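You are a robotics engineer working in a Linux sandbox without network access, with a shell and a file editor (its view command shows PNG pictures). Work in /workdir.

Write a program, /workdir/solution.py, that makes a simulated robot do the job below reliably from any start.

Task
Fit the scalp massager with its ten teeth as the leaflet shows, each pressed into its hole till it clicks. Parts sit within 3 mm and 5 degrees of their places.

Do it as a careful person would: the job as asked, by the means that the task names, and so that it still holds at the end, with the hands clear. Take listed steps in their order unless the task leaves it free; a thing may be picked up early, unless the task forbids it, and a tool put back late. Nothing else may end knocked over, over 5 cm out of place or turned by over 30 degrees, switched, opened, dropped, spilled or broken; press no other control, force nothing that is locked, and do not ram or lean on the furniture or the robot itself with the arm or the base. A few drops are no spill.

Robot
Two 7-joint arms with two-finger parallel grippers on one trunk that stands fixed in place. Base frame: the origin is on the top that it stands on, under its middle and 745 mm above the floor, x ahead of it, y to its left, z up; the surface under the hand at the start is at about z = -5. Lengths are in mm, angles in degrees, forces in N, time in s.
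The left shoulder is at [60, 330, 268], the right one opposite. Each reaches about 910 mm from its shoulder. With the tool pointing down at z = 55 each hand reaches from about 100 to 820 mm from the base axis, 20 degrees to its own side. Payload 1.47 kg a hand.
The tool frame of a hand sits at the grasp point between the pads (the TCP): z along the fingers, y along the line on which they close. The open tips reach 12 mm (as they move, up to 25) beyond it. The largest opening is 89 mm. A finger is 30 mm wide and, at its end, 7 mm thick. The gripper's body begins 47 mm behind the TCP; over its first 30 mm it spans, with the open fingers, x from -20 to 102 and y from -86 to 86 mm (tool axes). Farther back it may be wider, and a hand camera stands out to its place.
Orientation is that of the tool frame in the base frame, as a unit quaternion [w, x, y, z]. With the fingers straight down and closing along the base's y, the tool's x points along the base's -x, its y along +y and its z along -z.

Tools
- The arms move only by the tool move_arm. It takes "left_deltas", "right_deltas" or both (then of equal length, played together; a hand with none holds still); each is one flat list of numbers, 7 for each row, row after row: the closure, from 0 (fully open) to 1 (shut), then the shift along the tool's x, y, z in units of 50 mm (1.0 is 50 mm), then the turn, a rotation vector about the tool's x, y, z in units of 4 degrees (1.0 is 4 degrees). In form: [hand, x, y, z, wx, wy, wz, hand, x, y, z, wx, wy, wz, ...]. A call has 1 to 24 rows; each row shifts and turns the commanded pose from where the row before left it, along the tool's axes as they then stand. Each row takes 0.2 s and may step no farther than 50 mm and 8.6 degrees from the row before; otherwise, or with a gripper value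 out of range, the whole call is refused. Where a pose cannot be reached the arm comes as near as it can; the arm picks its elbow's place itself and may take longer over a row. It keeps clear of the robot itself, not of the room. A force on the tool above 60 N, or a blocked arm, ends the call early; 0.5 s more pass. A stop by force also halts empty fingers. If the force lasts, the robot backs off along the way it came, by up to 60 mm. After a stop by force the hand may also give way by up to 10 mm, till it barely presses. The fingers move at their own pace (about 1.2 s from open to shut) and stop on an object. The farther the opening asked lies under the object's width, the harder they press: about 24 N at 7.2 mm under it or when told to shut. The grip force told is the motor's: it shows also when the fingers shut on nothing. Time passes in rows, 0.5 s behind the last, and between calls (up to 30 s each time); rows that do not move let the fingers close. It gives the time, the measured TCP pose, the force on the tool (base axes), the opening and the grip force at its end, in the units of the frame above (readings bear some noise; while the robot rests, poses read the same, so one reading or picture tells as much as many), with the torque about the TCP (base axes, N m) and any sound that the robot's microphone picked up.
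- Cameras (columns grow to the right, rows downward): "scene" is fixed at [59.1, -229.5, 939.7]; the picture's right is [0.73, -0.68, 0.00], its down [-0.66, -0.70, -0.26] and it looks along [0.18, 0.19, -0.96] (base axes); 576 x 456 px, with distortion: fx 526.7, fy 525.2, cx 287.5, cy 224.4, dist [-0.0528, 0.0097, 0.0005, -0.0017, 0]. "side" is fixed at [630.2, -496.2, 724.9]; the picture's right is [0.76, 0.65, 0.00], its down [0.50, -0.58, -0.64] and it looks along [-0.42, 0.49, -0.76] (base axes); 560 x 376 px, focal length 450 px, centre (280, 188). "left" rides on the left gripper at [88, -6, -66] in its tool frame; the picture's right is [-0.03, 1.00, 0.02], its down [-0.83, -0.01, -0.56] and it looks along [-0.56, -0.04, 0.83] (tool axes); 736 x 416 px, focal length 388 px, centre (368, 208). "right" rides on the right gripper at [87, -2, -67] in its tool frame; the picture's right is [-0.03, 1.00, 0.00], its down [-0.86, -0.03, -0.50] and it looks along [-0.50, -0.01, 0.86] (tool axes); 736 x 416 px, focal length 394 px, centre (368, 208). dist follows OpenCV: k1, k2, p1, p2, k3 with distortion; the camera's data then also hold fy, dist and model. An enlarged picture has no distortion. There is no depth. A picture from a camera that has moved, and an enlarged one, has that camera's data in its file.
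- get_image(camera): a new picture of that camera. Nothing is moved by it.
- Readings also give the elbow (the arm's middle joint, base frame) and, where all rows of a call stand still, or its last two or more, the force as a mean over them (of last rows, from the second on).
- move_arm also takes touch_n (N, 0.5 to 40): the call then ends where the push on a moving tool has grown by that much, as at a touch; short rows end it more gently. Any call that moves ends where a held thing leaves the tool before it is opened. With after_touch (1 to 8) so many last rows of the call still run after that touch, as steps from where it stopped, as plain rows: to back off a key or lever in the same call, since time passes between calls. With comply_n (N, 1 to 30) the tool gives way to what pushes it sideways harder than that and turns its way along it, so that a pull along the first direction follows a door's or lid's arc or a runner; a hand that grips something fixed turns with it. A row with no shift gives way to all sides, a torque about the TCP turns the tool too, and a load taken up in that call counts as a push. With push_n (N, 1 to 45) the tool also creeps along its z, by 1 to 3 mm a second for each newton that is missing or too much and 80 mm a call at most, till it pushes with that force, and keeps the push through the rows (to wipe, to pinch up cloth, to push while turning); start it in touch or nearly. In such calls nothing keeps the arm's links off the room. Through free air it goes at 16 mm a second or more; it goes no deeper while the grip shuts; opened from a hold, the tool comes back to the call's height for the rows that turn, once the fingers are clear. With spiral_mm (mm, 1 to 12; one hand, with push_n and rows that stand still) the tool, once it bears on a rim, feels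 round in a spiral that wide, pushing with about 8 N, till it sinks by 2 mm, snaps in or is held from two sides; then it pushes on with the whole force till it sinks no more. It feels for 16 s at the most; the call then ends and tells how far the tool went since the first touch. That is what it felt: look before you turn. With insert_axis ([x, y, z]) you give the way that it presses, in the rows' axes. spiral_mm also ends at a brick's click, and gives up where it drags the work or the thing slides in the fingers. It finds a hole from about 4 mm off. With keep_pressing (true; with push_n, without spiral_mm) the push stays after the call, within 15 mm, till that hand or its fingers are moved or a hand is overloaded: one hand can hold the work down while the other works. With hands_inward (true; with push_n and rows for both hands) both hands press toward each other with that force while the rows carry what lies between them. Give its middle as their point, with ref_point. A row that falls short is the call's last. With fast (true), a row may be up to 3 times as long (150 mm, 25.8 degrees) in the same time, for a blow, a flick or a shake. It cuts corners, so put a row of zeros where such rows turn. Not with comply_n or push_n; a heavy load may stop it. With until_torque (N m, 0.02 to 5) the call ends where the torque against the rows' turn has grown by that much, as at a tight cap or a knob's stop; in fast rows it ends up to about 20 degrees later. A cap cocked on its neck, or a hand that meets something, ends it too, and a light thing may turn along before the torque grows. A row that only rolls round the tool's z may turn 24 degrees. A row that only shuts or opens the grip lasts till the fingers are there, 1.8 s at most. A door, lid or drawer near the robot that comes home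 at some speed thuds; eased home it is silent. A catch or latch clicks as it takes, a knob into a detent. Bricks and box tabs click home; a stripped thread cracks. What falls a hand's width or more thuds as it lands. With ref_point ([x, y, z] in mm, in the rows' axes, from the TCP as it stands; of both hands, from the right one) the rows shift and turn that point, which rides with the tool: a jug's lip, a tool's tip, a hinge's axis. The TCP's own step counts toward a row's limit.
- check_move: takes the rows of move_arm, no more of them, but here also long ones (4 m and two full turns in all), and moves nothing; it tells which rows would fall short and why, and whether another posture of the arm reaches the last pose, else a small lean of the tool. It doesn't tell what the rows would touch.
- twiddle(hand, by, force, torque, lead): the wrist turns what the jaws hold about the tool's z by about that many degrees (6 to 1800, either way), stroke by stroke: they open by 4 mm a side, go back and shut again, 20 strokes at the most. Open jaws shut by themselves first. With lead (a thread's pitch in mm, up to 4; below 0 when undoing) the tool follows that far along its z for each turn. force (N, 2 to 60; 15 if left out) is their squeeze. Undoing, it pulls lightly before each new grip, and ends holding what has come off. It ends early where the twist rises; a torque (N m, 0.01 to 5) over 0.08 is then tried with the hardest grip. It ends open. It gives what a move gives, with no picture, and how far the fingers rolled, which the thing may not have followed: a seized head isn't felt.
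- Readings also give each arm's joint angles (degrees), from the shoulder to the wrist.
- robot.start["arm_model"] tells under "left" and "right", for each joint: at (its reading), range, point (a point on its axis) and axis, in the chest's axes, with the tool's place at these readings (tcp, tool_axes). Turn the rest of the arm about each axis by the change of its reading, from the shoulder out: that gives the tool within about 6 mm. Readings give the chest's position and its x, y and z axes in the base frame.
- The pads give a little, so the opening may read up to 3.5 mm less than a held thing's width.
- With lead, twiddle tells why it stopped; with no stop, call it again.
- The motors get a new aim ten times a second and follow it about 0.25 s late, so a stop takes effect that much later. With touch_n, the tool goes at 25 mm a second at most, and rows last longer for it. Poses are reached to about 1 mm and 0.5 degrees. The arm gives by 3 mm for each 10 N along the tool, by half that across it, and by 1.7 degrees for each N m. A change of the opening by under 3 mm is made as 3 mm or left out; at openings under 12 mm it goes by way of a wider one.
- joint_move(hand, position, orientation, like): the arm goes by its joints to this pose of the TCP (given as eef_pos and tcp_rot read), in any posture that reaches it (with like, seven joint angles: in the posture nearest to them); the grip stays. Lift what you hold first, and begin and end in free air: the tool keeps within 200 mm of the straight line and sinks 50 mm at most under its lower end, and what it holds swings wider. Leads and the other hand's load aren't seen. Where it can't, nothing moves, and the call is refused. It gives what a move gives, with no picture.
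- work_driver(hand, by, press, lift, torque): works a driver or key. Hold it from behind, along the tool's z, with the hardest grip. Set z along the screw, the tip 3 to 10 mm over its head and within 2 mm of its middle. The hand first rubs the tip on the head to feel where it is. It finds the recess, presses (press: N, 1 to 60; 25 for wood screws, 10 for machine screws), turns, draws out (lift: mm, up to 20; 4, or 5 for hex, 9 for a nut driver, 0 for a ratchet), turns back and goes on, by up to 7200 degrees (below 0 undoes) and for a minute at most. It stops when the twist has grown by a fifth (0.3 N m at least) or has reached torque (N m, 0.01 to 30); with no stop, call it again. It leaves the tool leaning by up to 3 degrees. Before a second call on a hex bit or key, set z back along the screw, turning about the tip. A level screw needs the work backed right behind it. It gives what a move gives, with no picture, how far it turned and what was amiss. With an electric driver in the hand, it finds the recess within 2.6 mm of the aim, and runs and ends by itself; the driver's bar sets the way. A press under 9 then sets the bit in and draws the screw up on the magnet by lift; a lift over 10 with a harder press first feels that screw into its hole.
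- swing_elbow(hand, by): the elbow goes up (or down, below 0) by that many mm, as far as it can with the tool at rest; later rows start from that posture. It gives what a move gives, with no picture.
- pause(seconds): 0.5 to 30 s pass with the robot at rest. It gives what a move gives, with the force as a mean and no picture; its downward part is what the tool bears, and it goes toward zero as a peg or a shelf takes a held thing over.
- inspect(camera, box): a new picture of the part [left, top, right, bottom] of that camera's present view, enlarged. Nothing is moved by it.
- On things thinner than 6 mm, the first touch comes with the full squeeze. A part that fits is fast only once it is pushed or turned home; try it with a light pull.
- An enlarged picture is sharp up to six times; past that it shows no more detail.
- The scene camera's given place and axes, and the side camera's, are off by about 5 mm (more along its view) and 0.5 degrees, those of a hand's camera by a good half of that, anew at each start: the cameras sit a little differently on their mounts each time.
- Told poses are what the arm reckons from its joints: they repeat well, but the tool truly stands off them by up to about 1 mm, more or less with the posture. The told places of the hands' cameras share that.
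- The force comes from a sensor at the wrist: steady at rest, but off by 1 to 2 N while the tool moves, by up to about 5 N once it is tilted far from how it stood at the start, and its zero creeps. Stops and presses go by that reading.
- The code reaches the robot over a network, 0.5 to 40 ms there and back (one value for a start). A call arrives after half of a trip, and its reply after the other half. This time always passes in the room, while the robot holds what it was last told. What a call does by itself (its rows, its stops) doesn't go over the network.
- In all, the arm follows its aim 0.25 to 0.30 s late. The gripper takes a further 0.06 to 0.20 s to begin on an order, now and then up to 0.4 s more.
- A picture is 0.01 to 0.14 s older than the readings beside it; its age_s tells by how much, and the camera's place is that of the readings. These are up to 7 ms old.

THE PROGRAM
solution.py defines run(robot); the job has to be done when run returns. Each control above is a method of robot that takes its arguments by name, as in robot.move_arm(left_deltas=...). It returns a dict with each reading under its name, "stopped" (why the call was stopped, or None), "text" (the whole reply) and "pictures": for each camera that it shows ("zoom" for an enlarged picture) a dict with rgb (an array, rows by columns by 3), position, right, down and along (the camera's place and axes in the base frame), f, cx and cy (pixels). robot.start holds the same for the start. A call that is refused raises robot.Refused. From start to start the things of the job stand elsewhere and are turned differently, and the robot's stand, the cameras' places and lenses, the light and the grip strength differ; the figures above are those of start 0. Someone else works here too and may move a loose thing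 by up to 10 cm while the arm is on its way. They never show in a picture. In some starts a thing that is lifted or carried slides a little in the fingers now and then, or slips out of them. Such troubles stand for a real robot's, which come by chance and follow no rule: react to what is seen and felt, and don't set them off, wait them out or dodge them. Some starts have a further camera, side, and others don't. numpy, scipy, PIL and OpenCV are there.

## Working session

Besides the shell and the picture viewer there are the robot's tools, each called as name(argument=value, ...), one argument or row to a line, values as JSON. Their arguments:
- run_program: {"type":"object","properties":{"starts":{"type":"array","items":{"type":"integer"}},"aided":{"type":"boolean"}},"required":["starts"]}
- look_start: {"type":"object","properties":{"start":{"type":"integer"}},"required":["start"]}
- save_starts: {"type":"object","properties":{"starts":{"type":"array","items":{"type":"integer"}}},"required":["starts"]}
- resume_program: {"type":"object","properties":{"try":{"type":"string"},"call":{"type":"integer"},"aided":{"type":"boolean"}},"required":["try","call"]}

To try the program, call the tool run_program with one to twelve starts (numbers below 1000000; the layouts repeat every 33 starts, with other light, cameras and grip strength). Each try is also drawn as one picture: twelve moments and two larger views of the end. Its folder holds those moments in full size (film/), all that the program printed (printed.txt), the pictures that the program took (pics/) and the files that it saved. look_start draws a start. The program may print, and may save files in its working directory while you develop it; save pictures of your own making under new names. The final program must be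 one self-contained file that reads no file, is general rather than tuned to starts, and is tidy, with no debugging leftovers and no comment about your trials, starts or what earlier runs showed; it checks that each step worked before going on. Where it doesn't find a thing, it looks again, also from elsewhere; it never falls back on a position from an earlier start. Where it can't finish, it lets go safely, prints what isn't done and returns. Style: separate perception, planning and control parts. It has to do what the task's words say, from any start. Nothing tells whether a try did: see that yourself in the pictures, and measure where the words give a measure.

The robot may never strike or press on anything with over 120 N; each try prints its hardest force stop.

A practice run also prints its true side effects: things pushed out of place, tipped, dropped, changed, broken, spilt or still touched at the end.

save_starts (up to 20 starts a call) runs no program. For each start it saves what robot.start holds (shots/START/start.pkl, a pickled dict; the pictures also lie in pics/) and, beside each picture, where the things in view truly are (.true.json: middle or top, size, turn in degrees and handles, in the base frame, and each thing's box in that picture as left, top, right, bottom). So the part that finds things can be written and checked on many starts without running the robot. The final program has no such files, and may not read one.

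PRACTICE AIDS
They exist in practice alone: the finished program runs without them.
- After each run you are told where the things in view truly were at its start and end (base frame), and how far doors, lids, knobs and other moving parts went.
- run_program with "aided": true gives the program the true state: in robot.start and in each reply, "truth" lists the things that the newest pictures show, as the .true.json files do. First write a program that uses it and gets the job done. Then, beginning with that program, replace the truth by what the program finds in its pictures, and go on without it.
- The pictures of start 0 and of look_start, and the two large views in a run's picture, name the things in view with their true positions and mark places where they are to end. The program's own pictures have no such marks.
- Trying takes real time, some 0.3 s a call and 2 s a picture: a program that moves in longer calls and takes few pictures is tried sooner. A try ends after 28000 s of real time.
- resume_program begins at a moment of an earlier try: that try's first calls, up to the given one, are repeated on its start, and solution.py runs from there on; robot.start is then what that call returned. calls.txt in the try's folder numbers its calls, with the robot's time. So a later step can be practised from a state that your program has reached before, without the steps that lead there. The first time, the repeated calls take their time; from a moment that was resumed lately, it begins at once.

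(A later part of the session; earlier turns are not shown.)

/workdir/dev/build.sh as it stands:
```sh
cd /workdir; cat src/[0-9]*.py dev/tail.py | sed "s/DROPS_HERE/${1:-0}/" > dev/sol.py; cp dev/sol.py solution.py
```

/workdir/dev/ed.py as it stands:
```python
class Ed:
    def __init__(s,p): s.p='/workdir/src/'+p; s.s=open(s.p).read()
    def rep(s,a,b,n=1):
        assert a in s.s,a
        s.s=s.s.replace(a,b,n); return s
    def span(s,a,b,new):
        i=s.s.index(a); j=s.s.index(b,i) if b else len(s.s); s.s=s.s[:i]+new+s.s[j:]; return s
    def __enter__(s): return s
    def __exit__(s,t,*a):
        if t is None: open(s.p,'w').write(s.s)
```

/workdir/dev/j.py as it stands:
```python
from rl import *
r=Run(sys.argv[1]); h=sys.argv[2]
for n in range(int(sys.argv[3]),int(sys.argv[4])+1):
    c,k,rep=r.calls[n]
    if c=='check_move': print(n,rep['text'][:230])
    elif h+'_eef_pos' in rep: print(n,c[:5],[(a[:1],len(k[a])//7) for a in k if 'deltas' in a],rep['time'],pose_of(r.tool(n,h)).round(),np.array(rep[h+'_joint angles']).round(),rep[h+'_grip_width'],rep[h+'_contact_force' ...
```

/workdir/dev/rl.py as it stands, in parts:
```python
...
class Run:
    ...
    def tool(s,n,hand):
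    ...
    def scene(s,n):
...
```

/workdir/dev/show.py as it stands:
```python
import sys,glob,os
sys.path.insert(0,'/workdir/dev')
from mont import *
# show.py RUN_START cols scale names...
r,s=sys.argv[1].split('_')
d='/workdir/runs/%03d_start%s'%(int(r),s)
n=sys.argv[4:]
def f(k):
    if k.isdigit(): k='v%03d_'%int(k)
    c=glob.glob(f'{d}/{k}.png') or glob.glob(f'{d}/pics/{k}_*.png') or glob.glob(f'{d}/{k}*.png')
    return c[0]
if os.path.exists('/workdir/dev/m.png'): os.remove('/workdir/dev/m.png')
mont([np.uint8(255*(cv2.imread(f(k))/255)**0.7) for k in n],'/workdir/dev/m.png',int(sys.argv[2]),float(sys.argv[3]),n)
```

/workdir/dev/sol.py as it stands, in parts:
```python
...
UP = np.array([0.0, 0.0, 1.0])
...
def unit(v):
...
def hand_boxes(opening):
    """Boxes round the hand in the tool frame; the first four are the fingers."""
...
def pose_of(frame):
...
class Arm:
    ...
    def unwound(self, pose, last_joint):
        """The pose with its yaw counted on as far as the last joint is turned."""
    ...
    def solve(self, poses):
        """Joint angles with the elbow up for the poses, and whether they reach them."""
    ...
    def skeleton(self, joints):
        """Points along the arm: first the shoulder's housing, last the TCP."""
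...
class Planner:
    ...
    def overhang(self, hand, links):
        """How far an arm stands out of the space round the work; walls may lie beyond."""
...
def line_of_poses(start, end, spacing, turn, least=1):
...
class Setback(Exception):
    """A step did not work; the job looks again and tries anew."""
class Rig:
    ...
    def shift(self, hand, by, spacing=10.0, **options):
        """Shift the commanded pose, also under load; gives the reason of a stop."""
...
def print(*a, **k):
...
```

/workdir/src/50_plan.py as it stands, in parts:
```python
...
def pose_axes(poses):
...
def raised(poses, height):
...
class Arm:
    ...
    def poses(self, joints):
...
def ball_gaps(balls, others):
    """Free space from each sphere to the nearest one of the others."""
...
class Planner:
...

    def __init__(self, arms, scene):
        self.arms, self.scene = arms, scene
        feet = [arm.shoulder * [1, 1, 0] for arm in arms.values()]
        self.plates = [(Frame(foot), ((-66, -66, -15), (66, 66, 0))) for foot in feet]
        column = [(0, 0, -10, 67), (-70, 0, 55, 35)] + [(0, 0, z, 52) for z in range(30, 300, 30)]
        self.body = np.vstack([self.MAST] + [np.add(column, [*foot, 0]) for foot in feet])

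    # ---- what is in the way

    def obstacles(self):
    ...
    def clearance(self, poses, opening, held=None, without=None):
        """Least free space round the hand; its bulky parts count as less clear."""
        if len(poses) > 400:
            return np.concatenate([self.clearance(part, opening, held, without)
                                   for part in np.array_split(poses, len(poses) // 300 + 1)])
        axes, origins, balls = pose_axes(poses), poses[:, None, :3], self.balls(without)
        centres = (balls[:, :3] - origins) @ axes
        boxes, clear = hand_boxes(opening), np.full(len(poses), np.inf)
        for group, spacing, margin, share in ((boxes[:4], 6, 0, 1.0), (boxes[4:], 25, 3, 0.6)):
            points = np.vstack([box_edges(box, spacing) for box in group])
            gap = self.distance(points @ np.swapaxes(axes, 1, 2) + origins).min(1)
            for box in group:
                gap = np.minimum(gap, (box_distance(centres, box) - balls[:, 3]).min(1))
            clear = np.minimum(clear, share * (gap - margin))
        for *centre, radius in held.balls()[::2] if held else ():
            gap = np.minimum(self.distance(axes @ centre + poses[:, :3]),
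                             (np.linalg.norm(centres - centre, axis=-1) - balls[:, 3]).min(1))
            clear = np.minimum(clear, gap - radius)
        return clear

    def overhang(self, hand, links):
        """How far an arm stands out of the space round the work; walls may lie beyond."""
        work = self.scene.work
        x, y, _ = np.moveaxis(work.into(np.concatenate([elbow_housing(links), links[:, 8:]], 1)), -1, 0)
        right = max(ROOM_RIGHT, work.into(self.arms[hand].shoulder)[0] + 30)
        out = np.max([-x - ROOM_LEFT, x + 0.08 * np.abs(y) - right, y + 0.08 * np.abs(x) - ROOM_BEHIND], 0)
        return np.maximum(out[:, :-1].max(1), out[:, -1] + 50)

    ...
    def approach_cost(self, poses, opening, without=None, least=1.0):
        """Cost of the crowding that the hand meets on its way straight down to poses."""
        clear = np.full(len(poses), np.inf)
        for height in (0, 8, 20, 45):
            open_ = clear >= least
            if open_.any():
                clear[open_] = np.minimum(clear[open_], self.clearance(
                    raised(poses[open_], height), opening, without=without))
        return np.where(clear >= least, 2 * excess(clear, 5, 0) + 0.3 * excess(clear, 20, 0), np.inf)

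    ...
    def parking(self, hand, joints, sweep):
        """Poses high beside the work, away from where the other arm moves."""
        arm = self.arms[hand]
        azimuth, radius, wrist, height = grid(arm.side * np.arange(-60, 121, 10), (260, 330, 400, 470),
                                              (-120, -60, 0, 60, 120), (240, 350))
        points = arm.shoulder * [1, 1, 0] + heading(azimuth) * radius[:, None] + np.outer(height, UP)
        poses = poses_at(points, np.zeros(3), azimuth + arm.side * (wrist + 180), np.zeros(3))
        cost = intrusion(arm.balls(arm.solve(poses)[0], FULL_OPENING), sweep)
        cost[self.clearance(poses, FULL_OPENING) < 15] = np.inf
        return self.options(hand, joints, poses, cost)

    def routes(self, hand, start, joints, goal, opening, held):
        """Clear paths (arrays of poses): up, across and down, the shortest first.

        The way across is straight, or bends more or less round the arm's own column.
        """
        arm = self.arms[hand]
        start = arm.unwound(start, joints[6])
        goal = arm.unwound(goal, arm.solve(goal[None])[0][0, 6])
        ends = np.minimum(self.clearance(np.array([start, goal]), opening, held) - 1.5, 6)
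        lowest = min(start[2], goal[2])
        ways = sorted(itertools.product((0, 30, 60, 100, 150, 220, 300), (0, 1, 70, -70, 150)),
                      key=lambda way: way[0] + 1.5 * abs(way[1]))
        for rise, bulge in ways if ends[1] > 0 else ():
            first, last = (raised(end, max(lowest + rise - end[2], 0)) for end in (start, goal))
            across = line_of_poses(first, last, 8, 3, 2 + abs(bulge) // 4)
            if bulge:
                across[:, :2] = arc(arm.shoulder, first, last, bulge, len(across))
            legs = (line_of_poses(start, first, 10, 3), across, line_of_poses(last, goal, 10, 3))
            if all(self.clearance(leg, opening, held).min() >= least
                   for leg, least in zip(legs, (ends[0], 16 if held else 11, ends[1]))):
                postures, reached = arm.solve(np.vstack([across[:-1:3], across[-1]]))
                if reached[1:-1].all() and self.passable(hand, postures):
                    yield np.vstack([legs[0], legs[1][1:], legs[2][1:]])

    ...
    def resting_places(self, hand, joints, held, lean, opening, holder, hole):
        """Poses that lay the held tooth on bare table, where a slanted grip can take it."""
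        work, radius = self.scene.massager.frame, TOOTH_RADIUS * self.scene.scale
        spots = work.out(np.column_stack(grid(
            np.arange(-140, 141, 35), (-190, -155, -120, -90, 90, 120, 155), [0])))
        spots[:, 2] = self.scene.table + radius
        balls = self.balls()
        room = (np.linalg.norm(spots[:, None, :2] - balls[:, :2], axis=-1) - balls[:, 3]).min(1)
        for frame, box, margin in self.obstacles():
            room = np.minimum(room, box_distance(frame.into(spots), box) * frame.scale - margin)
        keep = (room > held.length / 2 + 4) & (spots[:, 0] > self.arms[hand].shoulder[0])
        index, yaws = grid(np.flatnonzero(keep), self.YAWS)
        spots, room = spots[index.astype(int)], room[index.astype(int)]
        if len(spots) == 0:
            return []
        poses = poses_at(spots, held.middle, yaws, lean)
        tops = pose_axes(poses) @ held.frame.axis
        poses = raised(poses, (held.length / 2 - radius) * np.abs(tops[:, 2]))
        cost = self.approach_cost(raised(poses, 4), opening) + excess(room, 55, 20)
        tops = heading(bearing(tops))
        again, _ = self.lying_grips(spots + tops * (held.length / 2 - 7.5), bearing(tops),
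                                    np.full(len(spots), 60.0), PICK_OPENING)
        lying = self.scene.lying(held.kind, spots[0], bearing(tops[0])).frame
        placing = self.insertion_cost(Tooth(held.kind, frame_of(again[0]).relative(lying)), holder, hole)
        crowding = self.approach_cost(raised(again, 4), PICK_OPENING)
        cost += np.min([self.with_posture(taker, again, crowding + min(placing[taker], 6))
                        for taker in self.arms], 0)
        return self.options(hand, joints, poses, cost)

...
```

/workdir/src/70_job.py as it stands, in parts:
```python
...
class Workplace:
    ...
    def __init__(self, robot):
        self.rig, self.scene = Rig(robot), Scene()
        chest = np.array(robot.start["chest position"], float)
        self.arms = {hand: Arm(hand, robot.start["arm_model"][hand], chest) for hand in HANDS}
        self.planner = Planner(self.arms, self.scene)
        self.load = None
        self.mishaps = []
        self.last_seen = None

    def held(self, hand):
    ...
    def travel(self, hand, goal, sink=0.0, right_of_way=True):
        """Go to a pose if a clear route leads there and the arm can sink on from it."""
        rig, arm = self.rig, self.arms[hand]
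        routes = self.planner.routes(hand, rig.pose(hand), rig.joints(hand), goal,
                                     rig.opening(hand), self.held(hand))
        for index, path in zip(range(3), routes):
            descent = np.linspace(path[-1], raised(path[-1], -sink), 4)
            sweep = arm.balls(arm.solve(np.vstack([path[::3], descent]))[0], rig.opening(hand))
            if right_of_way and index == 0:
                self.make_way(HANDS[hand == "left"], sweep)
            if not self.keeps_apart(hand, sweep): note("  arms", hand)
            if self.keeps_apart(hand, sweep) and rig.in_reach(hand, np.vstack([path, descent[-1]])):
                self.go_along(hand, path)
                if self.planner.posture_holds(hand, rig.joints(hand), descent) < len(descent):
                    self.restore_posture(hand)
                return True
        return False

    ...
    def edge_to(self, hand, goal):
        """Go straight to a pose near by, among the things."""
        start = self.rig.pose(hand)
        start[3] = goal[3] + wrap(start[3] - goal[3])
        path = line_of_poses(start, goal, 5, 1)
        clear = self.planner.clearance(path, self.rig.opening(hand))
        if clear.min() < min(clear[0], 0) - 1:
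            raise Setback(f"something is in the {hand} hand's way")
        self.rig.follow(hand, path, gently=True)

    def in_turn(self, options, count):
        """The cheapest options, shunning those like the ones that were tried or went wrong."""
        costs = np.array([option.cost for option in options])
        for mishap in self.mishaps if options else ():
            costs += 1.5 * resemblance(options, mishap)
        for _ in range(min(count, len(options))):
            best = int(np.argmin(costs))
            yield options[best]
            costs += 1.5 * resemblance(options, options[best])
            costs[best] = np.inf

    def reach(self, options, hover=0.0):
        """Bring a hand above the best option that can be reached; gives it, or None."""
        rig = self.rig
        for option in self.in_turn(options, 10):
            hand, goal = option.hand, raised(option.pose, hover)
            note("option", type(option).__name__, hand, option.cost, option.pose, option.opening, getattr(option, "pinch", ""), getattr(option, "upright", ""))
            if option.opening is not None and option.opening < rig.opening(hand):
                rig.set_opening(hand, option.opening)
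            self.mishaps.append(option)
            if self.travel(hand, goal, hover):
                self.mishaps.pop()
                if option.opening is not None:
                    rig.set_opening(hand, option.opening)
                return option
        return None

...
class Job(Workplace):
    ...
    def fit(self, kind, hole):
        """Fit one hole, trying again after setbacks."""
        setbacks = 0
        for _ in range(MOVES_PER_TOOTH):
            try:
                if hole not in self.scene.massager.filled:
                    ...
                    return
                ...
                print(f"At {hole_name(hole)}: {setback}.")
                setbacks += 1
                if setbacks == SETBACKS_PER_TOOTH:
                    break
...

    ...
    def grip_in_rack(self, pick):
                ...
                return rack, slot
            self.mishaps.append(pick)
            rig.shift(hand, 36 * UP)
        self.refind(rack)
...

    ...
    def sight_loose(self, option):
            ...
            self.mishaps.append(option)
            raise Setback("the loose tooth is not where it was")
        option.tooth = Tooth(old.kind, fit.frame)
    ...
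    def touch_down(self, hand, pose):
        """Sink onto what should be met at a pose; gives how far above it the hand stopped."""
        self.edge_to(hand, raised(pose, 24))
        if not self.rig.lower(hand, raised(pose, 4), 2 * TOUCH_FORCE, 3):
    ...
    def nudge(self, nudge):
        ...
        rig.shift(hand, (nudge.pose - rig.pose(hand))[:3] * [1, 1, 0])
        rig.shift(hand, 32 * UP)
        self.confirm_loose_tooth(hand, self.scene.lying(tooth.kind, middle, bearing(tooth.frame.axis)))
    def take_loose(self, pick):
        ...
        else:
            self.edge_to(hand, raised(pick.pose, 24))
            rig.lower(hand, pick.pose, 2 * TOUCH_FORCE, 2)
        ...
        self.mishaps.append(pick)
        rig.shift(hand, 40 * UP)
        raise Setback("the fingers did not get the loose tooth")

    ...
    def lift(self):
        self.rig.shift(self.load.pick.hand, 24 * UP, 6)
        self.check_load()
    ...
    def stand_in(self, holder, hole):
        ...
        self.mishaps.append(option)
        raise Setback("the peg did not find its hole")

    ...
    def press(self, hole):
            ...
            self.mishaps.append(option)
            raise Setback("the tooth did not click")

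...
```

```bash
cd /workdir/dev && python j.py 18_19 right 78 82; python j.py 18_19 left 75 77; python - <<'E'
from rl import *
R=Run('18_19'); print(R.calls[82][2]['text'][:500]); print(R.calls[77][2]['text'][:200], R.calls[77][1])
R=Run('18_20'); sc,P=R.scene(int(sorted(glob.glob(R.d+'/scene*.pkl'))[0].split('scene')[-1][:-4]))
r=R.calls[0][2]; q=np.array(r['right_joint angles']); p=pose_of(R.tool(0,'right')); print(p,q)
arm=P.arms['right']; goal=np.array([339.5,-318.9,188.4,315.0,0,0])
s=arm.unwound(p,q[6]); g=arm.unwound(goal,arm.solve(goal[None])[0][0,6]); L=line_of_poses(s,g,24,9); print(s,g); Q,ok=arm.solve(L); print(Q[:4],ok, P.overhang('right',arm.skeleton(Q)))
E
cat t5.py
```

```text
78 every row is in reach
79 move_ [('r', 21)] 106.4 [201. 330.  56. -99.  20.  -3.] [72. 40.  6. 97. -6. 23.  0.] 0.0 [0.6, -0.3, -0.5] 
80 move_ [('r', 1)] 107.8 [201. 330.  57. -99.  20.  -3.] [72. 40.  6. 97. -6. 23.  0.] 16.7 [0.7, -0.2, -0.5] 
82 move_ [('r', 3)] 108.6 [201. 330.  57. -99.  20.  -3.] [72. 40.  6. 97. -6. 23.  0.] 16.7 [0.3, -0.2, -0.2] 
75 joint [] 98.0 [101. 589. 288.  12.   0.   0.] [-80. -44.  -0. 144.  -0.  80. 111.] 16.5 [0.3, 0.1, 0.3] 
76 move_ [('l', 9)] 100.5 [-177.  737.  240.   60.    0.    0.] [-97.  -0. -23. 116.  -0.  65. 120.] 16.5 [0.3, -0.2, 0.3] 
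77 joint [] 101.6 [-177.  736.  240.   60.    0.    0.] [-97.  -0. -23. 116.  -0.  65. 120.] 16.5 [0.4, -0.1, 0.3] 
time: 108.6
left_eef_pos: [-176.6, 736.5, 240.1]
left_tcp_rot: [-0.001, -0.502, 0.865, 0.002]
left_contact_force: [0.2, -0.1, 0.1]
left_wrist_torque: [0.01, 0.05, 0.0]
left_grip_width: 16.5
left_grasp_force: 0.0
left_joint angles: [-97.2, -0.5, -22.8, 115.6, -0.4, 64.7, 120.4]
left_elbow: [33.9, 372.9, 561.0]
right_eef_pos: [201.3, 330.1, 56.6]
right_tcp_rot: [-0.112, 0.749, 0.639, 0.133]
right_contact_force: [0.3, -0.2, -0.2]
right_wrist_torque: [0.05, 0.04, 0.02]
right_grip_width: 16.7
right_g
time: 101.6
left_eef_pos: [-176.6, 736.5, 240.2]
left_tcp_rot: [-0.001, -0.502, 0.865, 0.002]
left_contact_force: [0.4, -0.1, 0.3]
left_wrist_torque: [0.02, 0.07, 0.0]
left_grip_width: 16.5
left_grasp {'hand': 'left', 'like': [-120.19371540477489, -0.41383768238517216, 0.00032887942952688305, 115.45354107710068, -0.1266152268488572, 64.73950684215524, 120.12049994699242], 'position': [-177.0, 736.6, 240.2], 'orientation': [-0.001, -0.502, 0.865, 0.002]}
[ 454.4 -365.9  264.5    0.     0.    -0. ] [  76.5  -45.6  -62.1  123.9  -39.4   83.5 -151. ]
[ 454.4 -365.9  264.5    0.     0.    -0. ] [ 339.5 -318.9  188.4  -45.     0.     0. ]
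[[  -5.2  -15.4    0.   126.9   -0.    68.6  174.8]
 [  -4.4  -18.4    0.   131.3   -0.    67.1 -178. ]
 [  -3.5  -21.4    0.   135.7   -0.    65.7 -170.7]
 [  -2.6  -24.4    0.   139.9   -0.    64.5 -163.3]] [ True  True  True  True  True  True  True  True] [-176.3 -192.  -207.8 -223.5 -239.3 -255.  -270.8 -286.6]
from off import *
def d(p): return '%s%.1f %s'%(p.hand[0],p.cost,(('UP' if p.upright else 'mv')+'%d'%p.opening) if isinstance(p,Pick) else ('roll' if p.lift<0 else 'shove')+'%.0f'%np.linalg.norm(p.stroke*p.follows))
def seq(sc,P,i):
    o=[]; f=sc.racks[0].frame
    for k in range(6):
        tooth=sc.loose[i]
        ops=P.lying_picks(tooth,lambda h:P.insertion_cost(h,sc.massager,('far',3)))
        if min([99]+[p.cost for p in ops])>6.5: ops+=P.nudges(tooth)
        if min([99]+[p.cost for p in ops])>10 and 'DRAG' not in str(o): ops+=P.drags(tooth)
        if not ops: o.append('STUCK'); break
        p=min(ops,key=lambda p:p.cost); o.append(d(p))
        if isinstance(p,Drag): o[-1]+=' DRAG%s'%p.stroke[:2]; sc.racks[0].frame=Frame(p.stroke).carry(sc.racks[0].frame); continue
        if isinstance(p,Pick): break
        sc.loose[i]=sc.lying(tooth.kind,tooth.middle+p.stroke*p.follows,bearing(tooth.frame.axis))
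    sc.racks[0].frame=f
    return o
if __name__=='__main__':
  for s in map(int,sys.argv[1:]):
    sc,P,st=scene_of(s)
    for i,t0 in enumerate(list(sc.loose)):
      out=[];t=time.time()
      for flip in (0,180):
        sc.loose[i]=sc.lying('short',t0.middle,bearing(t0.frame.axis)+flip)
        out.append(' > '.join(seq(sc,P,i)))
      sc.loose[i]=t0
      if '>' in str(out) or 'STUCK' in str(out): print(s,t0.middle[:2],out,'%.0fs'%(time.time()-t),flush=True)
```

```bash
cd /workdir/dev && python - <<'E'
from rl import *
R=Run('18_19'); print(R.calls[82][2]['text'][640:1000]); print(np.reshape(R.calls[82][1]['right_deltas'],(-1,7))*50); print([k for k in R.calls[82][2] if 'left' not in k and 'right' not in k])
R=Run('18_17'); print(R.calls[227][2]['text'][640:1000])
E
grep -n "^ *82\b" ../runs/018_start19/calls.txt | cut -c1-300
```

```text
proached as far as the arm can: row 1 (row 1: the arm would meet the robot's body; short by 8.0 mm and 0.0 degrees)
right joints allow a turn about the tool's z of: [20.0, 0.0]
chest position: [0.0, 0.1, 268.0]
chest axes: [[1.0, 0.0, 0.0], [0.0, 1.0, 0.0], [0.0, 0.0, 1.0]]
[[40.4 -2.5  0.3  7.5  1.  -0.3  0.2]
 [40.4 -1.3  0.1  3.7  0.5 -0.1  0.1]
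 [40.4  0.   0.   0.   0.   0.   0. ]]
['stopped', 'text', 'time', 'chest position', 'chest axes', 'truth']
_grasp_force: 20.6
right_joint angles: [21.0, -15.9, 16.0, 112.7, 4.6, 82.7, -63.9]
right_elbow: [25.0, -327.8, 563.8]
left joints allow a turn about the tool's z of: [0.0, -20.0]
chest position: [-0.1, 0.0, 268.1]
chest axes: [[1.0, 0.0, 0.0], [0.0, 1.0, 0.0], [0.0, 0.0, 1.0]]
82:82 108.6 s move_arm
```

```bash
cd /workdir/dev && python - <<'E'
from ed import Ed
with Ed('50_plan.py') as e:
    e.rep('''
    def __init__(self, arms, scene):
''','''    # The robot itself keeps these spheres of a hand off those of an arm's column.
    HAND_GUARDS = np.array([(0, 0, 7, 28), (0, 33, -52, 29), (0, -33, -52, 29), (-22, 0, -100, 45),
                            (0, 0, -170, 50), (84, 0, -79, 28)], float)
    COLUMN_GUARDS = [(-6, 0, 21, 49), (16, 0, 68, 60), (8, 0, 137, 56), (0, 0, 200, 55)]

    def __init__(self, arms, scene):
''')
    e.rep('''for foot in feet])

    # ---- what''','''for foot in feet])
        self.guards = np.vstack([np.add(self.COLUMN_GUARDS, [*foot, 0]) for foot in feet])

    # ---- what''')
    e.rep('''        boxes, clear = hand_boxes(opening), np.full(len(poses), np.inf)
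''','''        guards = np.dstack([(self.guards[:, :3] - origins) @ axes, np.tile(self.guards[:, 3], (len(poses), 1))])
        boxes, clear = hand_boxes(opening), 5 * ball_gaps(guards, self.HAND_GUARDS).min(1)
''')
    e.rep('''across[-1]]))
''','''across[-1]]))
                postures[::-1, 6] = np.unwrap(postures[::-1, 6], period=360)
''')
    e.rep('(260, 330, 400, 470)','(260, 320, 380, 430)')
with Ed('70_job.py') as e:
    e.rep('''        self.mishaps = []
''','''        self.option = None      # the one that is being carried out
        self.mishaps = []
''')
    e.rep('''                self.mishaps.pop()
''','''                self.option = self.mishaps.pop()
''')
    e.rep('''            self.mishaps.append(option)
            if self.travel''','''            self.mishaps.append(option)
            self.option = None
            if self.travel''')
    e.rep('''                setbacks += 1
''','''                self.mishaps += [self.option] if self.option else []
                setbacks += 1
''')
    e.rep('''            self.mishaps.append(pick)
            rig.shift(hand, 36''','''            rig.shift(hand, 36''')
    e.rep('''            self.mishaps.append(option)
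            raise Setback("the loose''','''            raise Setback("the loose''')
    e.rep('''        self.mishaps.append(pick)
        rig.shift(hand, 40''','''        rig.shift(hand, 40''')
    e.rep('''        self.mishaps.append(option)
        raise Setback("the peg''','''        raise Setback("the peg''')
    e.rep('''            self.mishaps.append(option)
            raise Setback("the tooth did''','''            raise Setback("the tooth did''')
E
sh build.sh; cd /workdir/dev; nproc; time (ls ../shots | sort -n | OMP_NUM_THREADS=1 OPENBLAS_NUM_THREADS=1 xargs -P 8 -n 1 python t5.py 2>&1 | sort -n | cut -c1-260 > a.txt); cat a.txt
```

```text
2
Still running in the background as job /tmp/bash_jobs.1000/c754cd29b830 (pid 6026).
```

```bash
cat /tmp/bash_jobs.1000/c754cd29b830/stdout /tmp/bash_jobs.1000/c754cd29b830/stderr
```

```text
2
1 [228. 201.] ['r8.8 roll8 > l6.8 mv17', 'r8.5 roll11 > r5.6 mv24'] 159s
2 [370. 325.] ['l8.2 roll8 > l6.4 mv17', 'l8.8 roll6 > l7.5 mv17'] 115s
3 [184. 101.] ['l8.3 roll6 > l6.5 roll8 > r5.1 mv24', 'r8.3 roll6 > r6.4 roll8 > r5.1 mv24'] 114s
3 [192. 135.] ['r8.4 roll16 > r5.1 mv24', 'r8.8 roll6 > r6.2 mv50'] 91s
4 [211. 378.] ['l12.0 roll4 > l10.8 roll8 > l9.4 roll15 > l6.8 mv24', 'l11.6 roll6 > l10.6 roll11 > l8.4 roll15 > l5.9 mv24'] 278s
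4 [278. 348.] ['l8.5 roll4 > l6.4 roll8 > l2.2 UP24', 'l10.6 roll4 > l8.9 roll6 > l7.1 mv48'] 195s
5 [297. 169.] ['l7.1 roll8 > l5.8 mv24', 'l2.8 UP17'] 45s
10 [ 90. 209.] ['l11.2 roll6 > l9.3 roll8 > l7.0 mv24', 'l12.6 roll4 > l11.8 roll8 > l8.5 mv17'] 164s
12 [237.  55.] ['r7.0 UP24 DRAG[-6.4 31.3] > r2.0 UP24', 'r7.4 UP24 DRAG[-6.4 31.3] > r4.6 mv24'] 64s
13 [346. 318.] ['l6.7 roll8 > l5.1 mv24', 'l6.6 roll8 > l4.9 mv24'] 65s
14 [405. 327.] ['l8.7 roll8 > l5.8 mv49', 'l9.0 roll6 > l5.9 mv49'] 70s
16 [166. 337.] ['l9.9 roll20 > l6.8 mv24', 'l9.7 roll20 > l6.9 mv24'] 78s
17 [154. 347.] ['r15.7 UP24 DRAG[ 19.6 -25.3] > l10.8 roll8 > l7.6 mv24', 'r15.8 UP24 DRAG[ 19.6 -25.3] > l12.7 roll4 > l11.7 roll8 > l8.0 mv24'] 244s
18 [192. 303.] ['l13.0 roll6 > l10.7 roll12 > r8.0 mv51', 'l12.6 roll6 > l10.5 roll10 > r8.4 mv51'] 105s
18 [241. 413.] ['l9.3 roll15 > l7.0 mv51', 'l9.6 roll20 > l6.9 mv51'] 249s
22 [281. 337.] ['l7.0 UP24 DRAG[-4.5 31.7] > l5.1 mv24', 'l7.2 UP24 DRAG[-4.5 31.7] > l5.5 mv24'] 92s
23 [119. 233.] ['r8.9 UP24 DRAG[31.8  3.8] > l7.3 mv24', 'r8.7 UP24 DRAG[31.8  3.8] > l7.0 mv24'] 163s
25 [180. 269.] ['l10.8 roll6 > r7.7 mv49', 'l10.8 roll6 > r7.7 mv49'] 80s
26 [337. 305.] ['l6.2 roll8 > l2.6 UP24', 'l1.9 UP24'] 52s
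28 [232. 405.] ['l7.2 roll8 > l5.8 mv24', 'l6.8 roll8 > l5.4 mv24'] 90s
30 [283. 416.] ['l7.1 mv17', 'l8.0 roll16 > l5.4 mv24'] 95s
30 [333. 307.] ['l9.1 roll8 > l6.1 mv50', 'l9.0 roll11 > l6.1 mv50'] 60s
36 [184. 101.] ['l8.3 roll6 > l6.5 roll8 > l5.1 mv24', 'r8.2 roll6 > r6.5 roll8 > r5.2 mv24'] 111s
36 [192. 135.] ['r8.3 roll16 > r5.1 mv24', 'r8.8 roll6 > r6.2 mv50'] 88s
37 [211. 378.] ['l12.0 roll4 > l10.8 roll8 > l9.4 roll15 > l6.8 mv24', 'l11.6 roll6 > l10.6 roll11 > l8.4 roll15 > l5.9 mv24'] 282s
37 [278. 348.] ['l8.5 roll4 > l6.4 roll8 > l2.2 UP24', 'l10.6 roll4 > l8.8 roll6 > l7.1 mv48'] 159s
38 [297. 169.] ['l7.1 roll8 > l5.8 mv24', 'l2.8 UP17'] 46s
43 [ 90. 209.] ['l12.2 roll6 > l11.4 roll11 > r7.5 mv24', 'l12.7 shove58 > r5.1 UP24'] 111s
49 [166. 337.] ['l10.2 UP24 DRAG[-26.   18.7] > l7.2 mv24', 'l9.9 UP24 DRAG[-26.   18.7] > l6.8 mv24'] 102s
50 [147. 344.] ['r15.3 UP24 DRAG[ 19.6 -25.3] > STUCK', 'r15.3 UP24 DRAG[ 19.6 -25.3] > STUCK'] 129s
51 [192. 303.] ['l9.4 UP24 DRAG[ 3.8 31.8] > l6.0 mv24', 'l9.3 UP24 DRAG[ 3.8 31.8] > l5.8 mv24'] 51s
51 [236. 411.] ['l9.5 roll15 > l7.1 mv51', 'l9.7 roll11 > l7.1 mv51'] 220s
56 [119. 233.] ['r8.9 UP24 DRAG[31.8  3.8] > l7.3 mv24', 'r8.7 UP24 DRAG[31.8  3.8] > l7.0 mv24'] 166s
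58 [180. 269.] ['l10.8 roll6 > r7.7 mv49', 'l10.8 roll6 > r7.7 mv49'] 81s
61 [232. 401.] ['l8.5 roll11 > l5.9 mv24', 'l7.8 roll15 > l5.3 mv24'] 82s
67 [228. 201.] ['r8.8 roll8 > l6.8 mv17', 'r8.4 roll11 > r5.6 mv24'] 157s
76 [ 90. 208.] ['l12.2 roll6 > l11.3 roll11 > r7.5 mv24', 'l12.6 shove56 > r5.1 UP24'] 111s
83 [150. 342.] ['r15.7 UP24 DRAG[ 19.6 -25.3] > STUCK', 'r15.6 UP24 DRAG[ 19.6 -25.3] > STUCK'] 79s
91 [180. 269.] ['l10.8 roll6 > r7.7 mv49', 'l10.8 roll6 > r7.7 mv49'] 78s
109 [ 90. 209.] ['l12.2 roll6 > l11.4 roll11 > r7.5 mv24', 'l12.7 shove58 > r5.1 UP24'] 86s
116 [153. 341.] ['r16.1 UP24 DRAG[ 19.6 -25.3] > STUCK', 'r16.0 UP24 DRAG[ 19.6 -25.3] > l10.7 roll4 > l10.0 roll8 > l5.6 UP17'] 48s
127 [255. 288.] ['l8.1 roll8 > l6.7 mv17', 'r8.8 mv49'] 55s

real	14m23.920s
user	27m12.989s
sys	0m34.593s
```

```bash
cd /workdir && cp -r src dev/src_v2 && cd dev && python - <<'E'
from ed import Ed
with Ed('50_plan.py') as e:
    e.rep('''    def overhang(self, hand, links):''','''    def skirting(self, poses):
        """The poses, shifted outward where they would bring the fingers too near a column."""
        poses, (*tip, radius) = np.array(poses), self.HAND_GUARDS[0]
        for *centre, size in self.guards[1::len(self.COLUMN_GUARDS)]:
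            away = poses[..., :3] + pose_axes(poses) @ tip - centre
            needed = np.sqrt(np.maximum((size + radius + 5) ** 2 - away[..., 2:] ** 2, 0))
            lacking = needed - np.linalg.norm(away[..., :2], axis=-1, keepdims=True)
            poses[..., :2] += np.clip(lacking, 0, 30) * unit(away[..., :2])
        return poses

    def overhang(self, hand, links):''')
    e.rep('''        clear = np.full(len(poses), np.inf)
        for height in (0, 8, 20, 45):''','''        clear = np.where(np.abs(self.skirting(poses) - poses).max(1) < 1, np.inf, 0)
        for height in (0, 8, 20, 45):''')
    e.rep('raised(poses[open_], height), opening, without=without))','self.skirting(raised(poses[open_], height)), opening, without=without))')
E
sh build.sh; cd /workdir/dev; time (echo 17 50 83 116 | OMP_NUM_THREADS=1 OPENBLAS_NUM_THREADS=1 xargs -P 2 -n 1 python t5.py 2>&1 | sort -n | cut -c1-260)
```

```text
17 [154. 347.] ['l9.6 mv24', 'r12.3 UP24 DRAG[ 19.6 -25.3] > l8.5 mv24'] 16s
50 [147. 344.] ['r15.3 UP24 DRAG[ 19.6 -25.3] > l14.0 roll4 > l12.2 roll8 > r8.6 mv47', 'r15.3 UP24 DRAG[ 19.6 -25.3] > l11.3 roll8 > l8.8 roll16 > l4.0 UP24'] 46s
83 [150. 342.] ['r15.7 UP24 DRAG[ 19.6 -25.3] > l13.6 roll8 > l9.0 mv24', 'r15.6 UP24 DRAG[ 19.6 -25.3] > l10.8 roll11 > l8.2 mv24'] 38s
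116 [153. 341.] ['r16.1 UP24 DRAG[ 19.6 -25.3] > l12.7 roll11 > l8.9 mv24', 'r16.0 UP24 DRAG[ 19.6 -25.3] > l8.9 roll16 > l4.1 UP24'] 31s
real	1m50.533s
user	3m17.380s
sys	0m3.503s
```

```bash
cd /workdir/dev && python - <<'E'
from ed import Ed
with Ed('50_plan.py') as e:
    e.rep('''        goal = arm.unwound(goal, arm''','''        goal = arm.unwound(self.skirting(goal), arm''')
    e.rep('''            legs = (line_of_poses(start, first, 10, 3), across, line_of_poses(last, goal, 10, 3))
''','''            legs = [self.skirting(leg) for leg in (
                line_of_poses(start, first, 10, 3), across, line_of_poses(last, goal, 10, 3))]
''')
    e.rep('yield np.vstack([legs[0], legs[1][1:], legs[2][1:]])','yield np.vstack([start] + [leg[1:] for leg in legs])')
with Ed('70_job.py') as e:
    e.rep('''            descent = np.linspace(path[-1], raised(path[-1], -sink), 4)
''','''            descent = self.planner.skirting(raised(np.r_[goal[:3], path[-1, 3:]], np.linspace(0, -sink, 4)))
''')
    e.rep('''        path = line_of_poses(start, goal, 5, 1)
''','''        path = np.vstack([start, self.planner.skirting(line_of_poses(start, goal, 5, 1)[1:])])
''')
    e.rep('''    def in_turn(self''','''    def edge_over(self, hand, pose):
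        """Go to where the hand can sink straight down to a pose."""
        high = raised(pose, 24)
        self.edge_to(hand, high if np.allclose(self.planner.skirting(high), high) else raised(pose, 6))

    def rise(self, hand, height, spacing=10.0):
        pose = self.rig.pose(hand)
        self.rig.shift(hand, (self.planner.skirting(raised(pose, height)) - pose)[:3], spacing)

    def in_turn(self''')
    e.rep('self.edge_to(hand, raised(pose, 24))','self.edge_over(hand, pose)')
    e.rep('self.edge_to(hand, raised(pick.pose, 24))','self.edge_over(hand, pick.pose)')
    e.rep('rig.shift(hand, 32 * UP)','self.rise(hand, 32)')
    e.rep('''        rig.shift(hand, 40 * UP)
        raise''','''        self.rise(hand, 40)
        raise''')
    e.rep('self.rig.shift(self.load.pick.hand, 24 * UP, 6)','self.rise(self.load.pick.hand, 24, 6)')
    e.rep('''        rig.shift(hand, 40 * UP)
        self.confirm''','''        self.rise(hand, 40)
        self.confirm''')
with Ed('50_plan.py') as e:
    e.rep('''        keep = (room > held.length / 2 + 4) & (spots[:, 0] > self.arms[hand].shoulder[0])
''','''        keep = ((room > held.length / 2 + 4) & (spots[:, 0] > self.arms[hand].shoulder[0])
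                & (cdist(spots[:, :2], self.guards[:, :2]).min(1) > 120))
''')
E
sh build.sh; cd /workdir/dev; python - <<'E'
from rl import *
R=Run('18_20'); sc,P=R.scene(int(sorted(glob.glob(R.d+'/scene*.pkl'))[0].split('scene')[-1][:-4]))
r=R.calls[0][2]; q=np.array(r['right_joint angles']); p=pose_of(R.tool(0,'right'))
print(next(P.routes('right',p,q,np.array([339.5,-318.9,188.4,315.0,0,0]),89,None)).shape)
print(P.skirting(np.array([150,340,60,0,0,0.])))
E
grep -v "fingers\|  F \|guess\|posture" ../runs/018_start0/log.txt | awk -F'[# ]' '$2>=355 && $2<=385' | cut -c1-150 | head -20;  grep -v "fingers\|  F \|guess\|posture" ../runs/018_start11/log.txt | awk -F'[# ]' '$2>=30 && $2<=75' | cut -c1-150 | head -30
```

```text
(22, 6)
[167.  342.3  60.    0.    0.    0. ]
#355 option Option right 0.604 [300.1 -97.8 74.9 -92.3 -12.0 0.618] None  
#357   stopped stopped in row 18 (right hand): the held thing left the tool; the commanded pose is now the measured one
#357 !! At hole 5 of the near row: the right arm was stopped on its way (stopped in row 18 (right hand): the held thing left the tool; the commanded p
#357 option Option right 0.218 [304.4 -101.7 230.9 240.0 13.0 -7.5] None  
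#361 candidate long 0.838 [42.6 -30.1 0.144] 52.5
#361 candidate long 0.772 [48.8 -18.8 0.144] 67.5
#361 candidate long 0.651 [35.1 -40.1 0.144] 45.0
#361 candidate long 0.602 [52.6 -6.3 0.144] 82.5
#362 confirm [[44.2 -28.5 0.097] -130.5 0.197 195]
#363 confirm [[48.2 -20.3 0.155] -114.6 0.181 205]
#364 confirm [[35.7 -37.8 0.12] 43.9 0.175 200]
#365 confirm [[52.0 -5.3 0.16] -96.5 0.167 220]
#365 option Option right 0.11 [314.3 -92.0 158.4 225.0 0 0] None  
#368 option Option right 0.291 [308.1 -116.8 158.4 135.0 0 0] None  
#371 option Option right 0.508 [289.5 -85.8 158.4 315.0 0 0] None  
#375 stray long [298.8 -101.3 20.1] 
#375   found None
#375 option Option right 0.219 [273.0 100.4 230.9 300.0 13.0 7.5] None  
#375 park left 3.3 0.041 [345.9 495.0 350.0 210.0]
#380 candidate long 0.623 [46.1 25.8 0.144] 120.0
#31 rack [285.9 -343.2 12.9] [None medium medium None long] [0.673 0.589 0.682] [0.423 0.779 0.737 0.43 0.516] [2.0 2.9]
#31 option Option left 0.306 [424.3 79.7 183.7 30.0 0 0] None  
#34 option Option right 0.265 [379.1 -384.8 172.7 90.0 0 0] None  
#38 rack [286.4 -343.9 12.9] [None medium medium None long] [0.35 0.882 0.535] [1.3 1.5 1.5 1.3 1.5] [1.7 7.0]
#38 option Option right 0.407 [268.5 -347.7 222.6 75.0 -14.5 3.9] None  
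#41 option Option left 0.083 [343.6 145.0 214.5 60.0 -26.0 15.0] None  
#44 candidate short 1 [174.7 33.9 -1.8] 37.5
#44 candidate short 0.998 [214.7 121.4 -1.8] 67.5
#44 candidate short 0.604 [209.7 110.2 -1.8] 52.5
#44 candidate short 0.511 [166.0 25.2 -1.8] 60.0
#45 confirm [[175.7 34.6 -1.6] -140.3 0.839 156]
#46 confirm [[215.2 120.4 -1.6] -110.2 0.803 162]
#46 option Pick left 3.2 [208.1 101.2 20.3 -110.2 51.6 -19.0] 24.0 [-12.6 0 20.4] True
#56 lying [[217.0 122.4 -1.4] -110.1 0.908 179]
#59 touch 5.6 [-0.1 -0.6 0.6]
#61 option Option left 0.168 [197.7 102.7 228.7 240.0 13.0 -7.5] None  
#65 candidate short 1 [217.7 124.2 -1.8] 67.5
#65 candidate short 0.561 [212.7 112.9 -1.8] 52.5
#65 candidate short 0.457 [222.7 136.7 -1.8] 52.5
#65 candidate short 0.303 [216.4 100.4 -1.8] 105.0
#66 confirm [[217.9 123.6 -1.7] -110.1 0.884 157]
#66 option Pick right 4.5 [172.5 31.9 18.0 -140.3 0 0] 24.0 [-0 0 19.8] False
#67 park left 7.8 0 [320.1 330.1 350.0 300.0]
#75 lying [[178.0 36.9 -1.5] -140.3 0.922 128]
```

```bash
cd /workdir/dev && ls ../runs/018_start0 | grep "v3[67]" | tr '\n' ' '; python show.py 18_0 2 0.8 361 368 371 375; sed -n '/^def tints/,/^def spot_massager/p' ../src/30_find.py; sed -n '/^def tooth_likeness/,$p' ../src/30_find.py
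```

```text
v361_right.png v362_right.png v363_right.png v364_right.png v365_right.png v368_right.png v371_right.png v375_right.png def tints(colours):
    """Log ratios red to green and green to blue, and log brightness."""
    log = np.log(colours + 6.0)
    return log[..., 0] - log[..., 1], log[..., 1] - log[..., 2], log.mean(-1)


def ramp(value, zero, one):
    return np.clip((value - zero) / (one - zero), 0, 1).astype(np.float32)


def white_balance(view):
    """The camera's colour cast, from the commonest tint: that of the grey table."""
    log = np.log(cv2.blur(view.rgb, (5, 5))[::6, ::6][view.blocked[::6, ::6] == 0] + 1.0)
    log = log[log.mean(1) >= np.percentile(log.mean(1), 15)]
    tint = log - log.mean(1, keepdims=True)
    mode = np.median(tint, 0)
    for width in (0.1, 0.06, 0.04, 0.04):
        mode = np.average(tint, 0, np.exp(-np.sum((tint - mode) ** 2, 1) / width ** 2) + 1e-12)
    return np.exp(mode)


def woodiness(colours):
    red, yellow, _ = tints(colours)
    return ramp(red + yellow, 0.2, 0.45) * ramp(yellow, 0.05, 0.16) * ramp(red, -0.02, 0.08)


def greenness(colours):
    red, yellow, _ = tints(colours)
    return ramp(red, -0.14, -0.3) * ramp(yellow, -0.3, -0.15)


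class TopView:
    """A picture redrawn on a level plane; rows run along y and columns along x."""

    def __init__(self, view, centre, half, step):
        span = np.arange(-half, half + step / 2, step)
        self.step = step
        self.points = np.stack([*np.meshgrid(span, span), np.zeros((len(span),) * 2)], -1) + centre
        self.pixels = view.project(self.points)
        self.seen = view.sees(self.pixels)
        self.colours = view.sample(self.pixels, min(0.4 * step * view.pixels_per_mm(centre), 3))

    def stencil(self, yaw, box, inner=None):
        """Averaging kernel for a rectangle turned by yaw, less any inner ones."""
        low, high = np.array(box)[:, :2]
        radius = int(np.hypot(*np.maximum(-low, high)) / self.step) + 1
        span = np.arange(-radius, radius + 1) * self.step
        local = np.stack(np.meshgrid(span, span), -1) @ rotation(UP * yaw)[:2, :2]
        kernel = np.all((local >= low) & (local <= high), -1)
        for low, high in inner or ():
            kernel &= ~np.all((local >= low[:2]) & (local <= high[:2]), -1)
        return (kernel / max(kernel.sum(), 1)).astype(np.float32)

    def mean(self, values, yaw, box, inner=None):
        return cv2.filter2D(values.astype(np.float32), -1, self.stencil(yaw, box, inner),
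                            borderType=cv2.BORDER_CONSTANT)

    def peaks(self, score_at, yaws, count, apart):
        """The best (score, point, yaw) of a score map that depends on the yaw."""
        scores = np.array([score_at(yaw) for yaw in yaws])
        best, found = scores.max(0), []
        for _ in range(count):
            row, column = np.unravel_index(best.argmax(), best.shape)
            point = self.points[row, column]
            found.append((float(best[row, column]), point, yaws[scores[:, row, column].argmax()]))
            best[np.linalg.norm(self.points - point, axis=-1) < apart] = -9
        return found


def leaflet_solids(scene):
    return [scene.leaflet.out(corners(LEAFLET_BOX))] if scene.leaflet else []


def spot_massager(view, scene, centre, half, step):
```

View /workdir/dev/m.png

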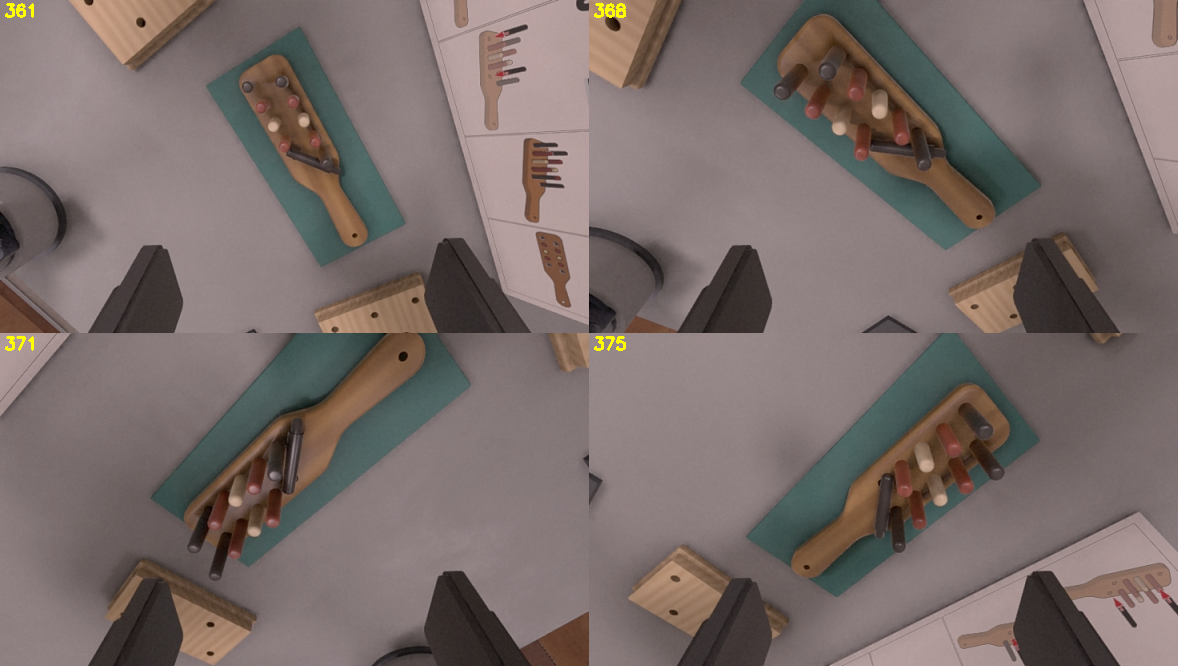

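```bash
cd /workdir/dev && sed -n '/^def spot_massager/,$p' ../src/30_find.py | tail -n +14; grep -n "^def " ../src/40_measure.py ../src/20_view.py; awk -F'[# ]' '$2==375' ../runs/018_start0/log.txt | grep guess | cut -c1-200
```

```text
    score, point, yaw = top.peaks(score_at, np.arange(-180, 180, 4), 1, 0)[0]
    return score, Frame.flat(point[0], point[1], height, yaw, scene.scale)


def spot_mat(view, scene):
    """(frame, box) of the green mat, or None."""
    height = scene.table + MAT_HEIGHT * scene.scale
    top = TopView(view, [*scene.massager.frame.origin[:2], height], 240, 1.0)
    green = cv2.morphologyEx(np.uint8((greenness(top.colours) > 0.5) & top.seen),
                             cv2.MORPH_OPEN, np.ones((7, 7)))
    _, labels, stats, _ = cv2.connectedComponentsWithStats(green)
    green = (labels > 0) & (stats[labels, cv2.CC_STAT_AREA] > 1200)
    if green.sum() < 6000:
        return None
    (x, y), (length, width), yaw = cv2.minAreaRect(top.points[green][:, :2].astype(np.float32))
    return Frame.flat(x, y, height, yaw), ((-length / 2, -width / 2, -5), (length / 2, width / 2, 0))


def spot_racks(view, scene, centre, half, step):
    """Rough frames of rack-sized wooden blocks, the clearest first."""
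    height = scene.table + RACK_HEIGHT * scene.scale
    top = TopView(view, [centre[0], centre[1], height - 8], half, step)
    known = view.cover(leaflet_solids(scene) + scene.massager.corners())
    wood = woodiness(top.colours) * view.sees(top.pixels, known | view.blocked)
    inside, edge, around = (scene.scale * np.array([(-62 - d, -37 - d), (62 + d, 37 + d)])
                            for d in (0, 6, 20))
    found = top.peaks(lambda yaw: top.mean(wood, yaw, inside) - top.mean(wood, yaw, around, [edge]),
                      np.arange(0, 180, 4), 2, 100)
    return [Frame.flat(point[0], point[1], height, yaw, scene.scale)
            for score, point, yaw in found if score > 0.4]


def spot_leaflet(views, scene):
    """Score and frame of the leaflet, from the pattern of its brown figures."""
    marks = (LEAFLET_FIGURES[:, None] + [(-22, 3, 0), (0, 0, 0), (22, -4, 0)]).reshape(-1, 3)
    blank = (LEAFLET_FIGURES[:, None] + [(-20, -28, 0), (15, -32, 0), (36, 30, 0)]).reshape(-1, 3)
    lean = rotation([LEAFLET_SLOPE, 0, 0])
    pattern = np.vstack([marks, blank]) @ lean.T
    maps = []
    for view in views:
        red, yellow, _ = tints(cv2.blur(view.rgb, (3, 3)) / view.white)
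        maps.append(ramp(red + yellow, 0.12, 0.4) * ramp(red, -0.02, 0.08) * (view.blocked == 0))

    def scores(states, blur):
        turned = pattern @ np.swapaxes(rotation(states[:, 2:3] * UP), 1, 2)
        points = turned * states[:, 3, None, None] + np.c_[
            states[:, :2], np.full(len(states), scene.table)][:, None]
        total = np.zeros(len(states))
        for view, brown in zip(views, maps):
            pixels = view.project(points)
            size = view.focal[0] / np.linalg.norm(points.mean((0, 1)) - view.camera.origin)
            value = cv2.remap(cv2.GaussianBlur(brown, (0, 0), blur * size),
                              pixels.astype(np.float32), None, cv2.INTER_LINEAR)
            figures = value.reshape(len(states), 2, -1, 3).mean(-1)
            total += np.sqrt(np.maximum(figures[:, 0] - figures[:, 1], 0)).mean(1)
        return total

    paddle = scene.massager.frame
    x, y, yaw = grid(np.arange(-300, 301, 14), np.arange(-300, 301, 14), np.arange(-60, 61, 6))
    facing = paddle.yaw if wrap(paddle.yaw) < 0 else paddle.yaw - 180
    states = np.c_[x + paddle.origin[0], y + paddle.origin[1], yaw + facing, np.ones(len(x))]
    states = states[np.sum(np.c_[x, y] * heading(yaw + facing + 90)[:, :2], 1) > 30]
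    noise = np.random.default_rng(0).normal(size=(100, 1, 4)) * [7, 7, 2.5, 0.03]
    for blur, spread in ((8, 1.0), (6, 0.7), (5, 0.4), (5, 0.2)):
        best = states[np.argsort(-scores(states, blur))[:20]]
        states = (best + spread * noise).reshape(-1, 4)
        states[:, 3] = np.clip(states[:, 3], 0.9, 1.1)
    score = scores(states, 5)
    x, y, yaw, scale = states[score.argmax()]
    return float(score.max()), Frame.flat(x, y, scene.table, yaw, scale).carry(Frame([0, 0, 0], lean))


../src/40_measure.py:9:def fit_fingers(view):
../src/40_measure.py:20:def hidden(view, teeth):
../src/40_measure.py:28:def fit_holder(views, holder, free, others=(), holes=True, starts=150):
../src/40_measure.py:51:def fit_tooth(view, tooth, free, mask):
../src/40_measure.py:56:def pivots(tooth, point, turns):
../src/40_measure.py:62:def fit_lying_tooth(view, tooth, slack, others=()):
../src/40_measure.py:75:def fit_held_tooth(view, held, pinch):
../src/40_measure.py:102:def median_tints(view, points):
../src/40_measure.py:108:def top_support(view, tooth, mask):
../src/40_measure.py:119:def read_hole(view, holder, hole):
../src/40_measure.py:138:def identify_rack(view, guess, scene, others=()):
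../src/40_measure.py:156:def tooth_likeness(kind, colours, table_light):
../src/40_measure.py:166:def spot_loose_teeth(view, scene, centre, kind, hiding):
../src/20_view.py:79:def silhouette(view, frame, solids, spacing, contrast, mask):
../src/20_view.py:107:def edges_across(contour, pixels, normals, reach):
../src/20_view.py:138:def fit_outline(outline, guess, free, starts=150):
#375    guess [307.1 -92.2 32.8] -127.3 -0.915 0.173 [0.457 0.397 0.033] [11 14 17] [0.279]
#375    guess [306.7 -90.3 29.3] 55.7 0.889 0.103 [0 0.332 0.03] [4 16 16] [0.338]
#375    guess [304.1 -96.5 15.2] 65.2 0.897 0.187 [0.674 0.249 0] [7 15 3] [0.325]
#375    guess [305.1 -96.0 16.6] -111.5 -0.897 0.116 [0.558 0.089 0] [7 12 3] [0.266]
#375    guess [318.3 -112.2 28.9] 128.3 -0.132 0.463 [0.466 0.706 0.447] [67 58 50] [0.214]
```

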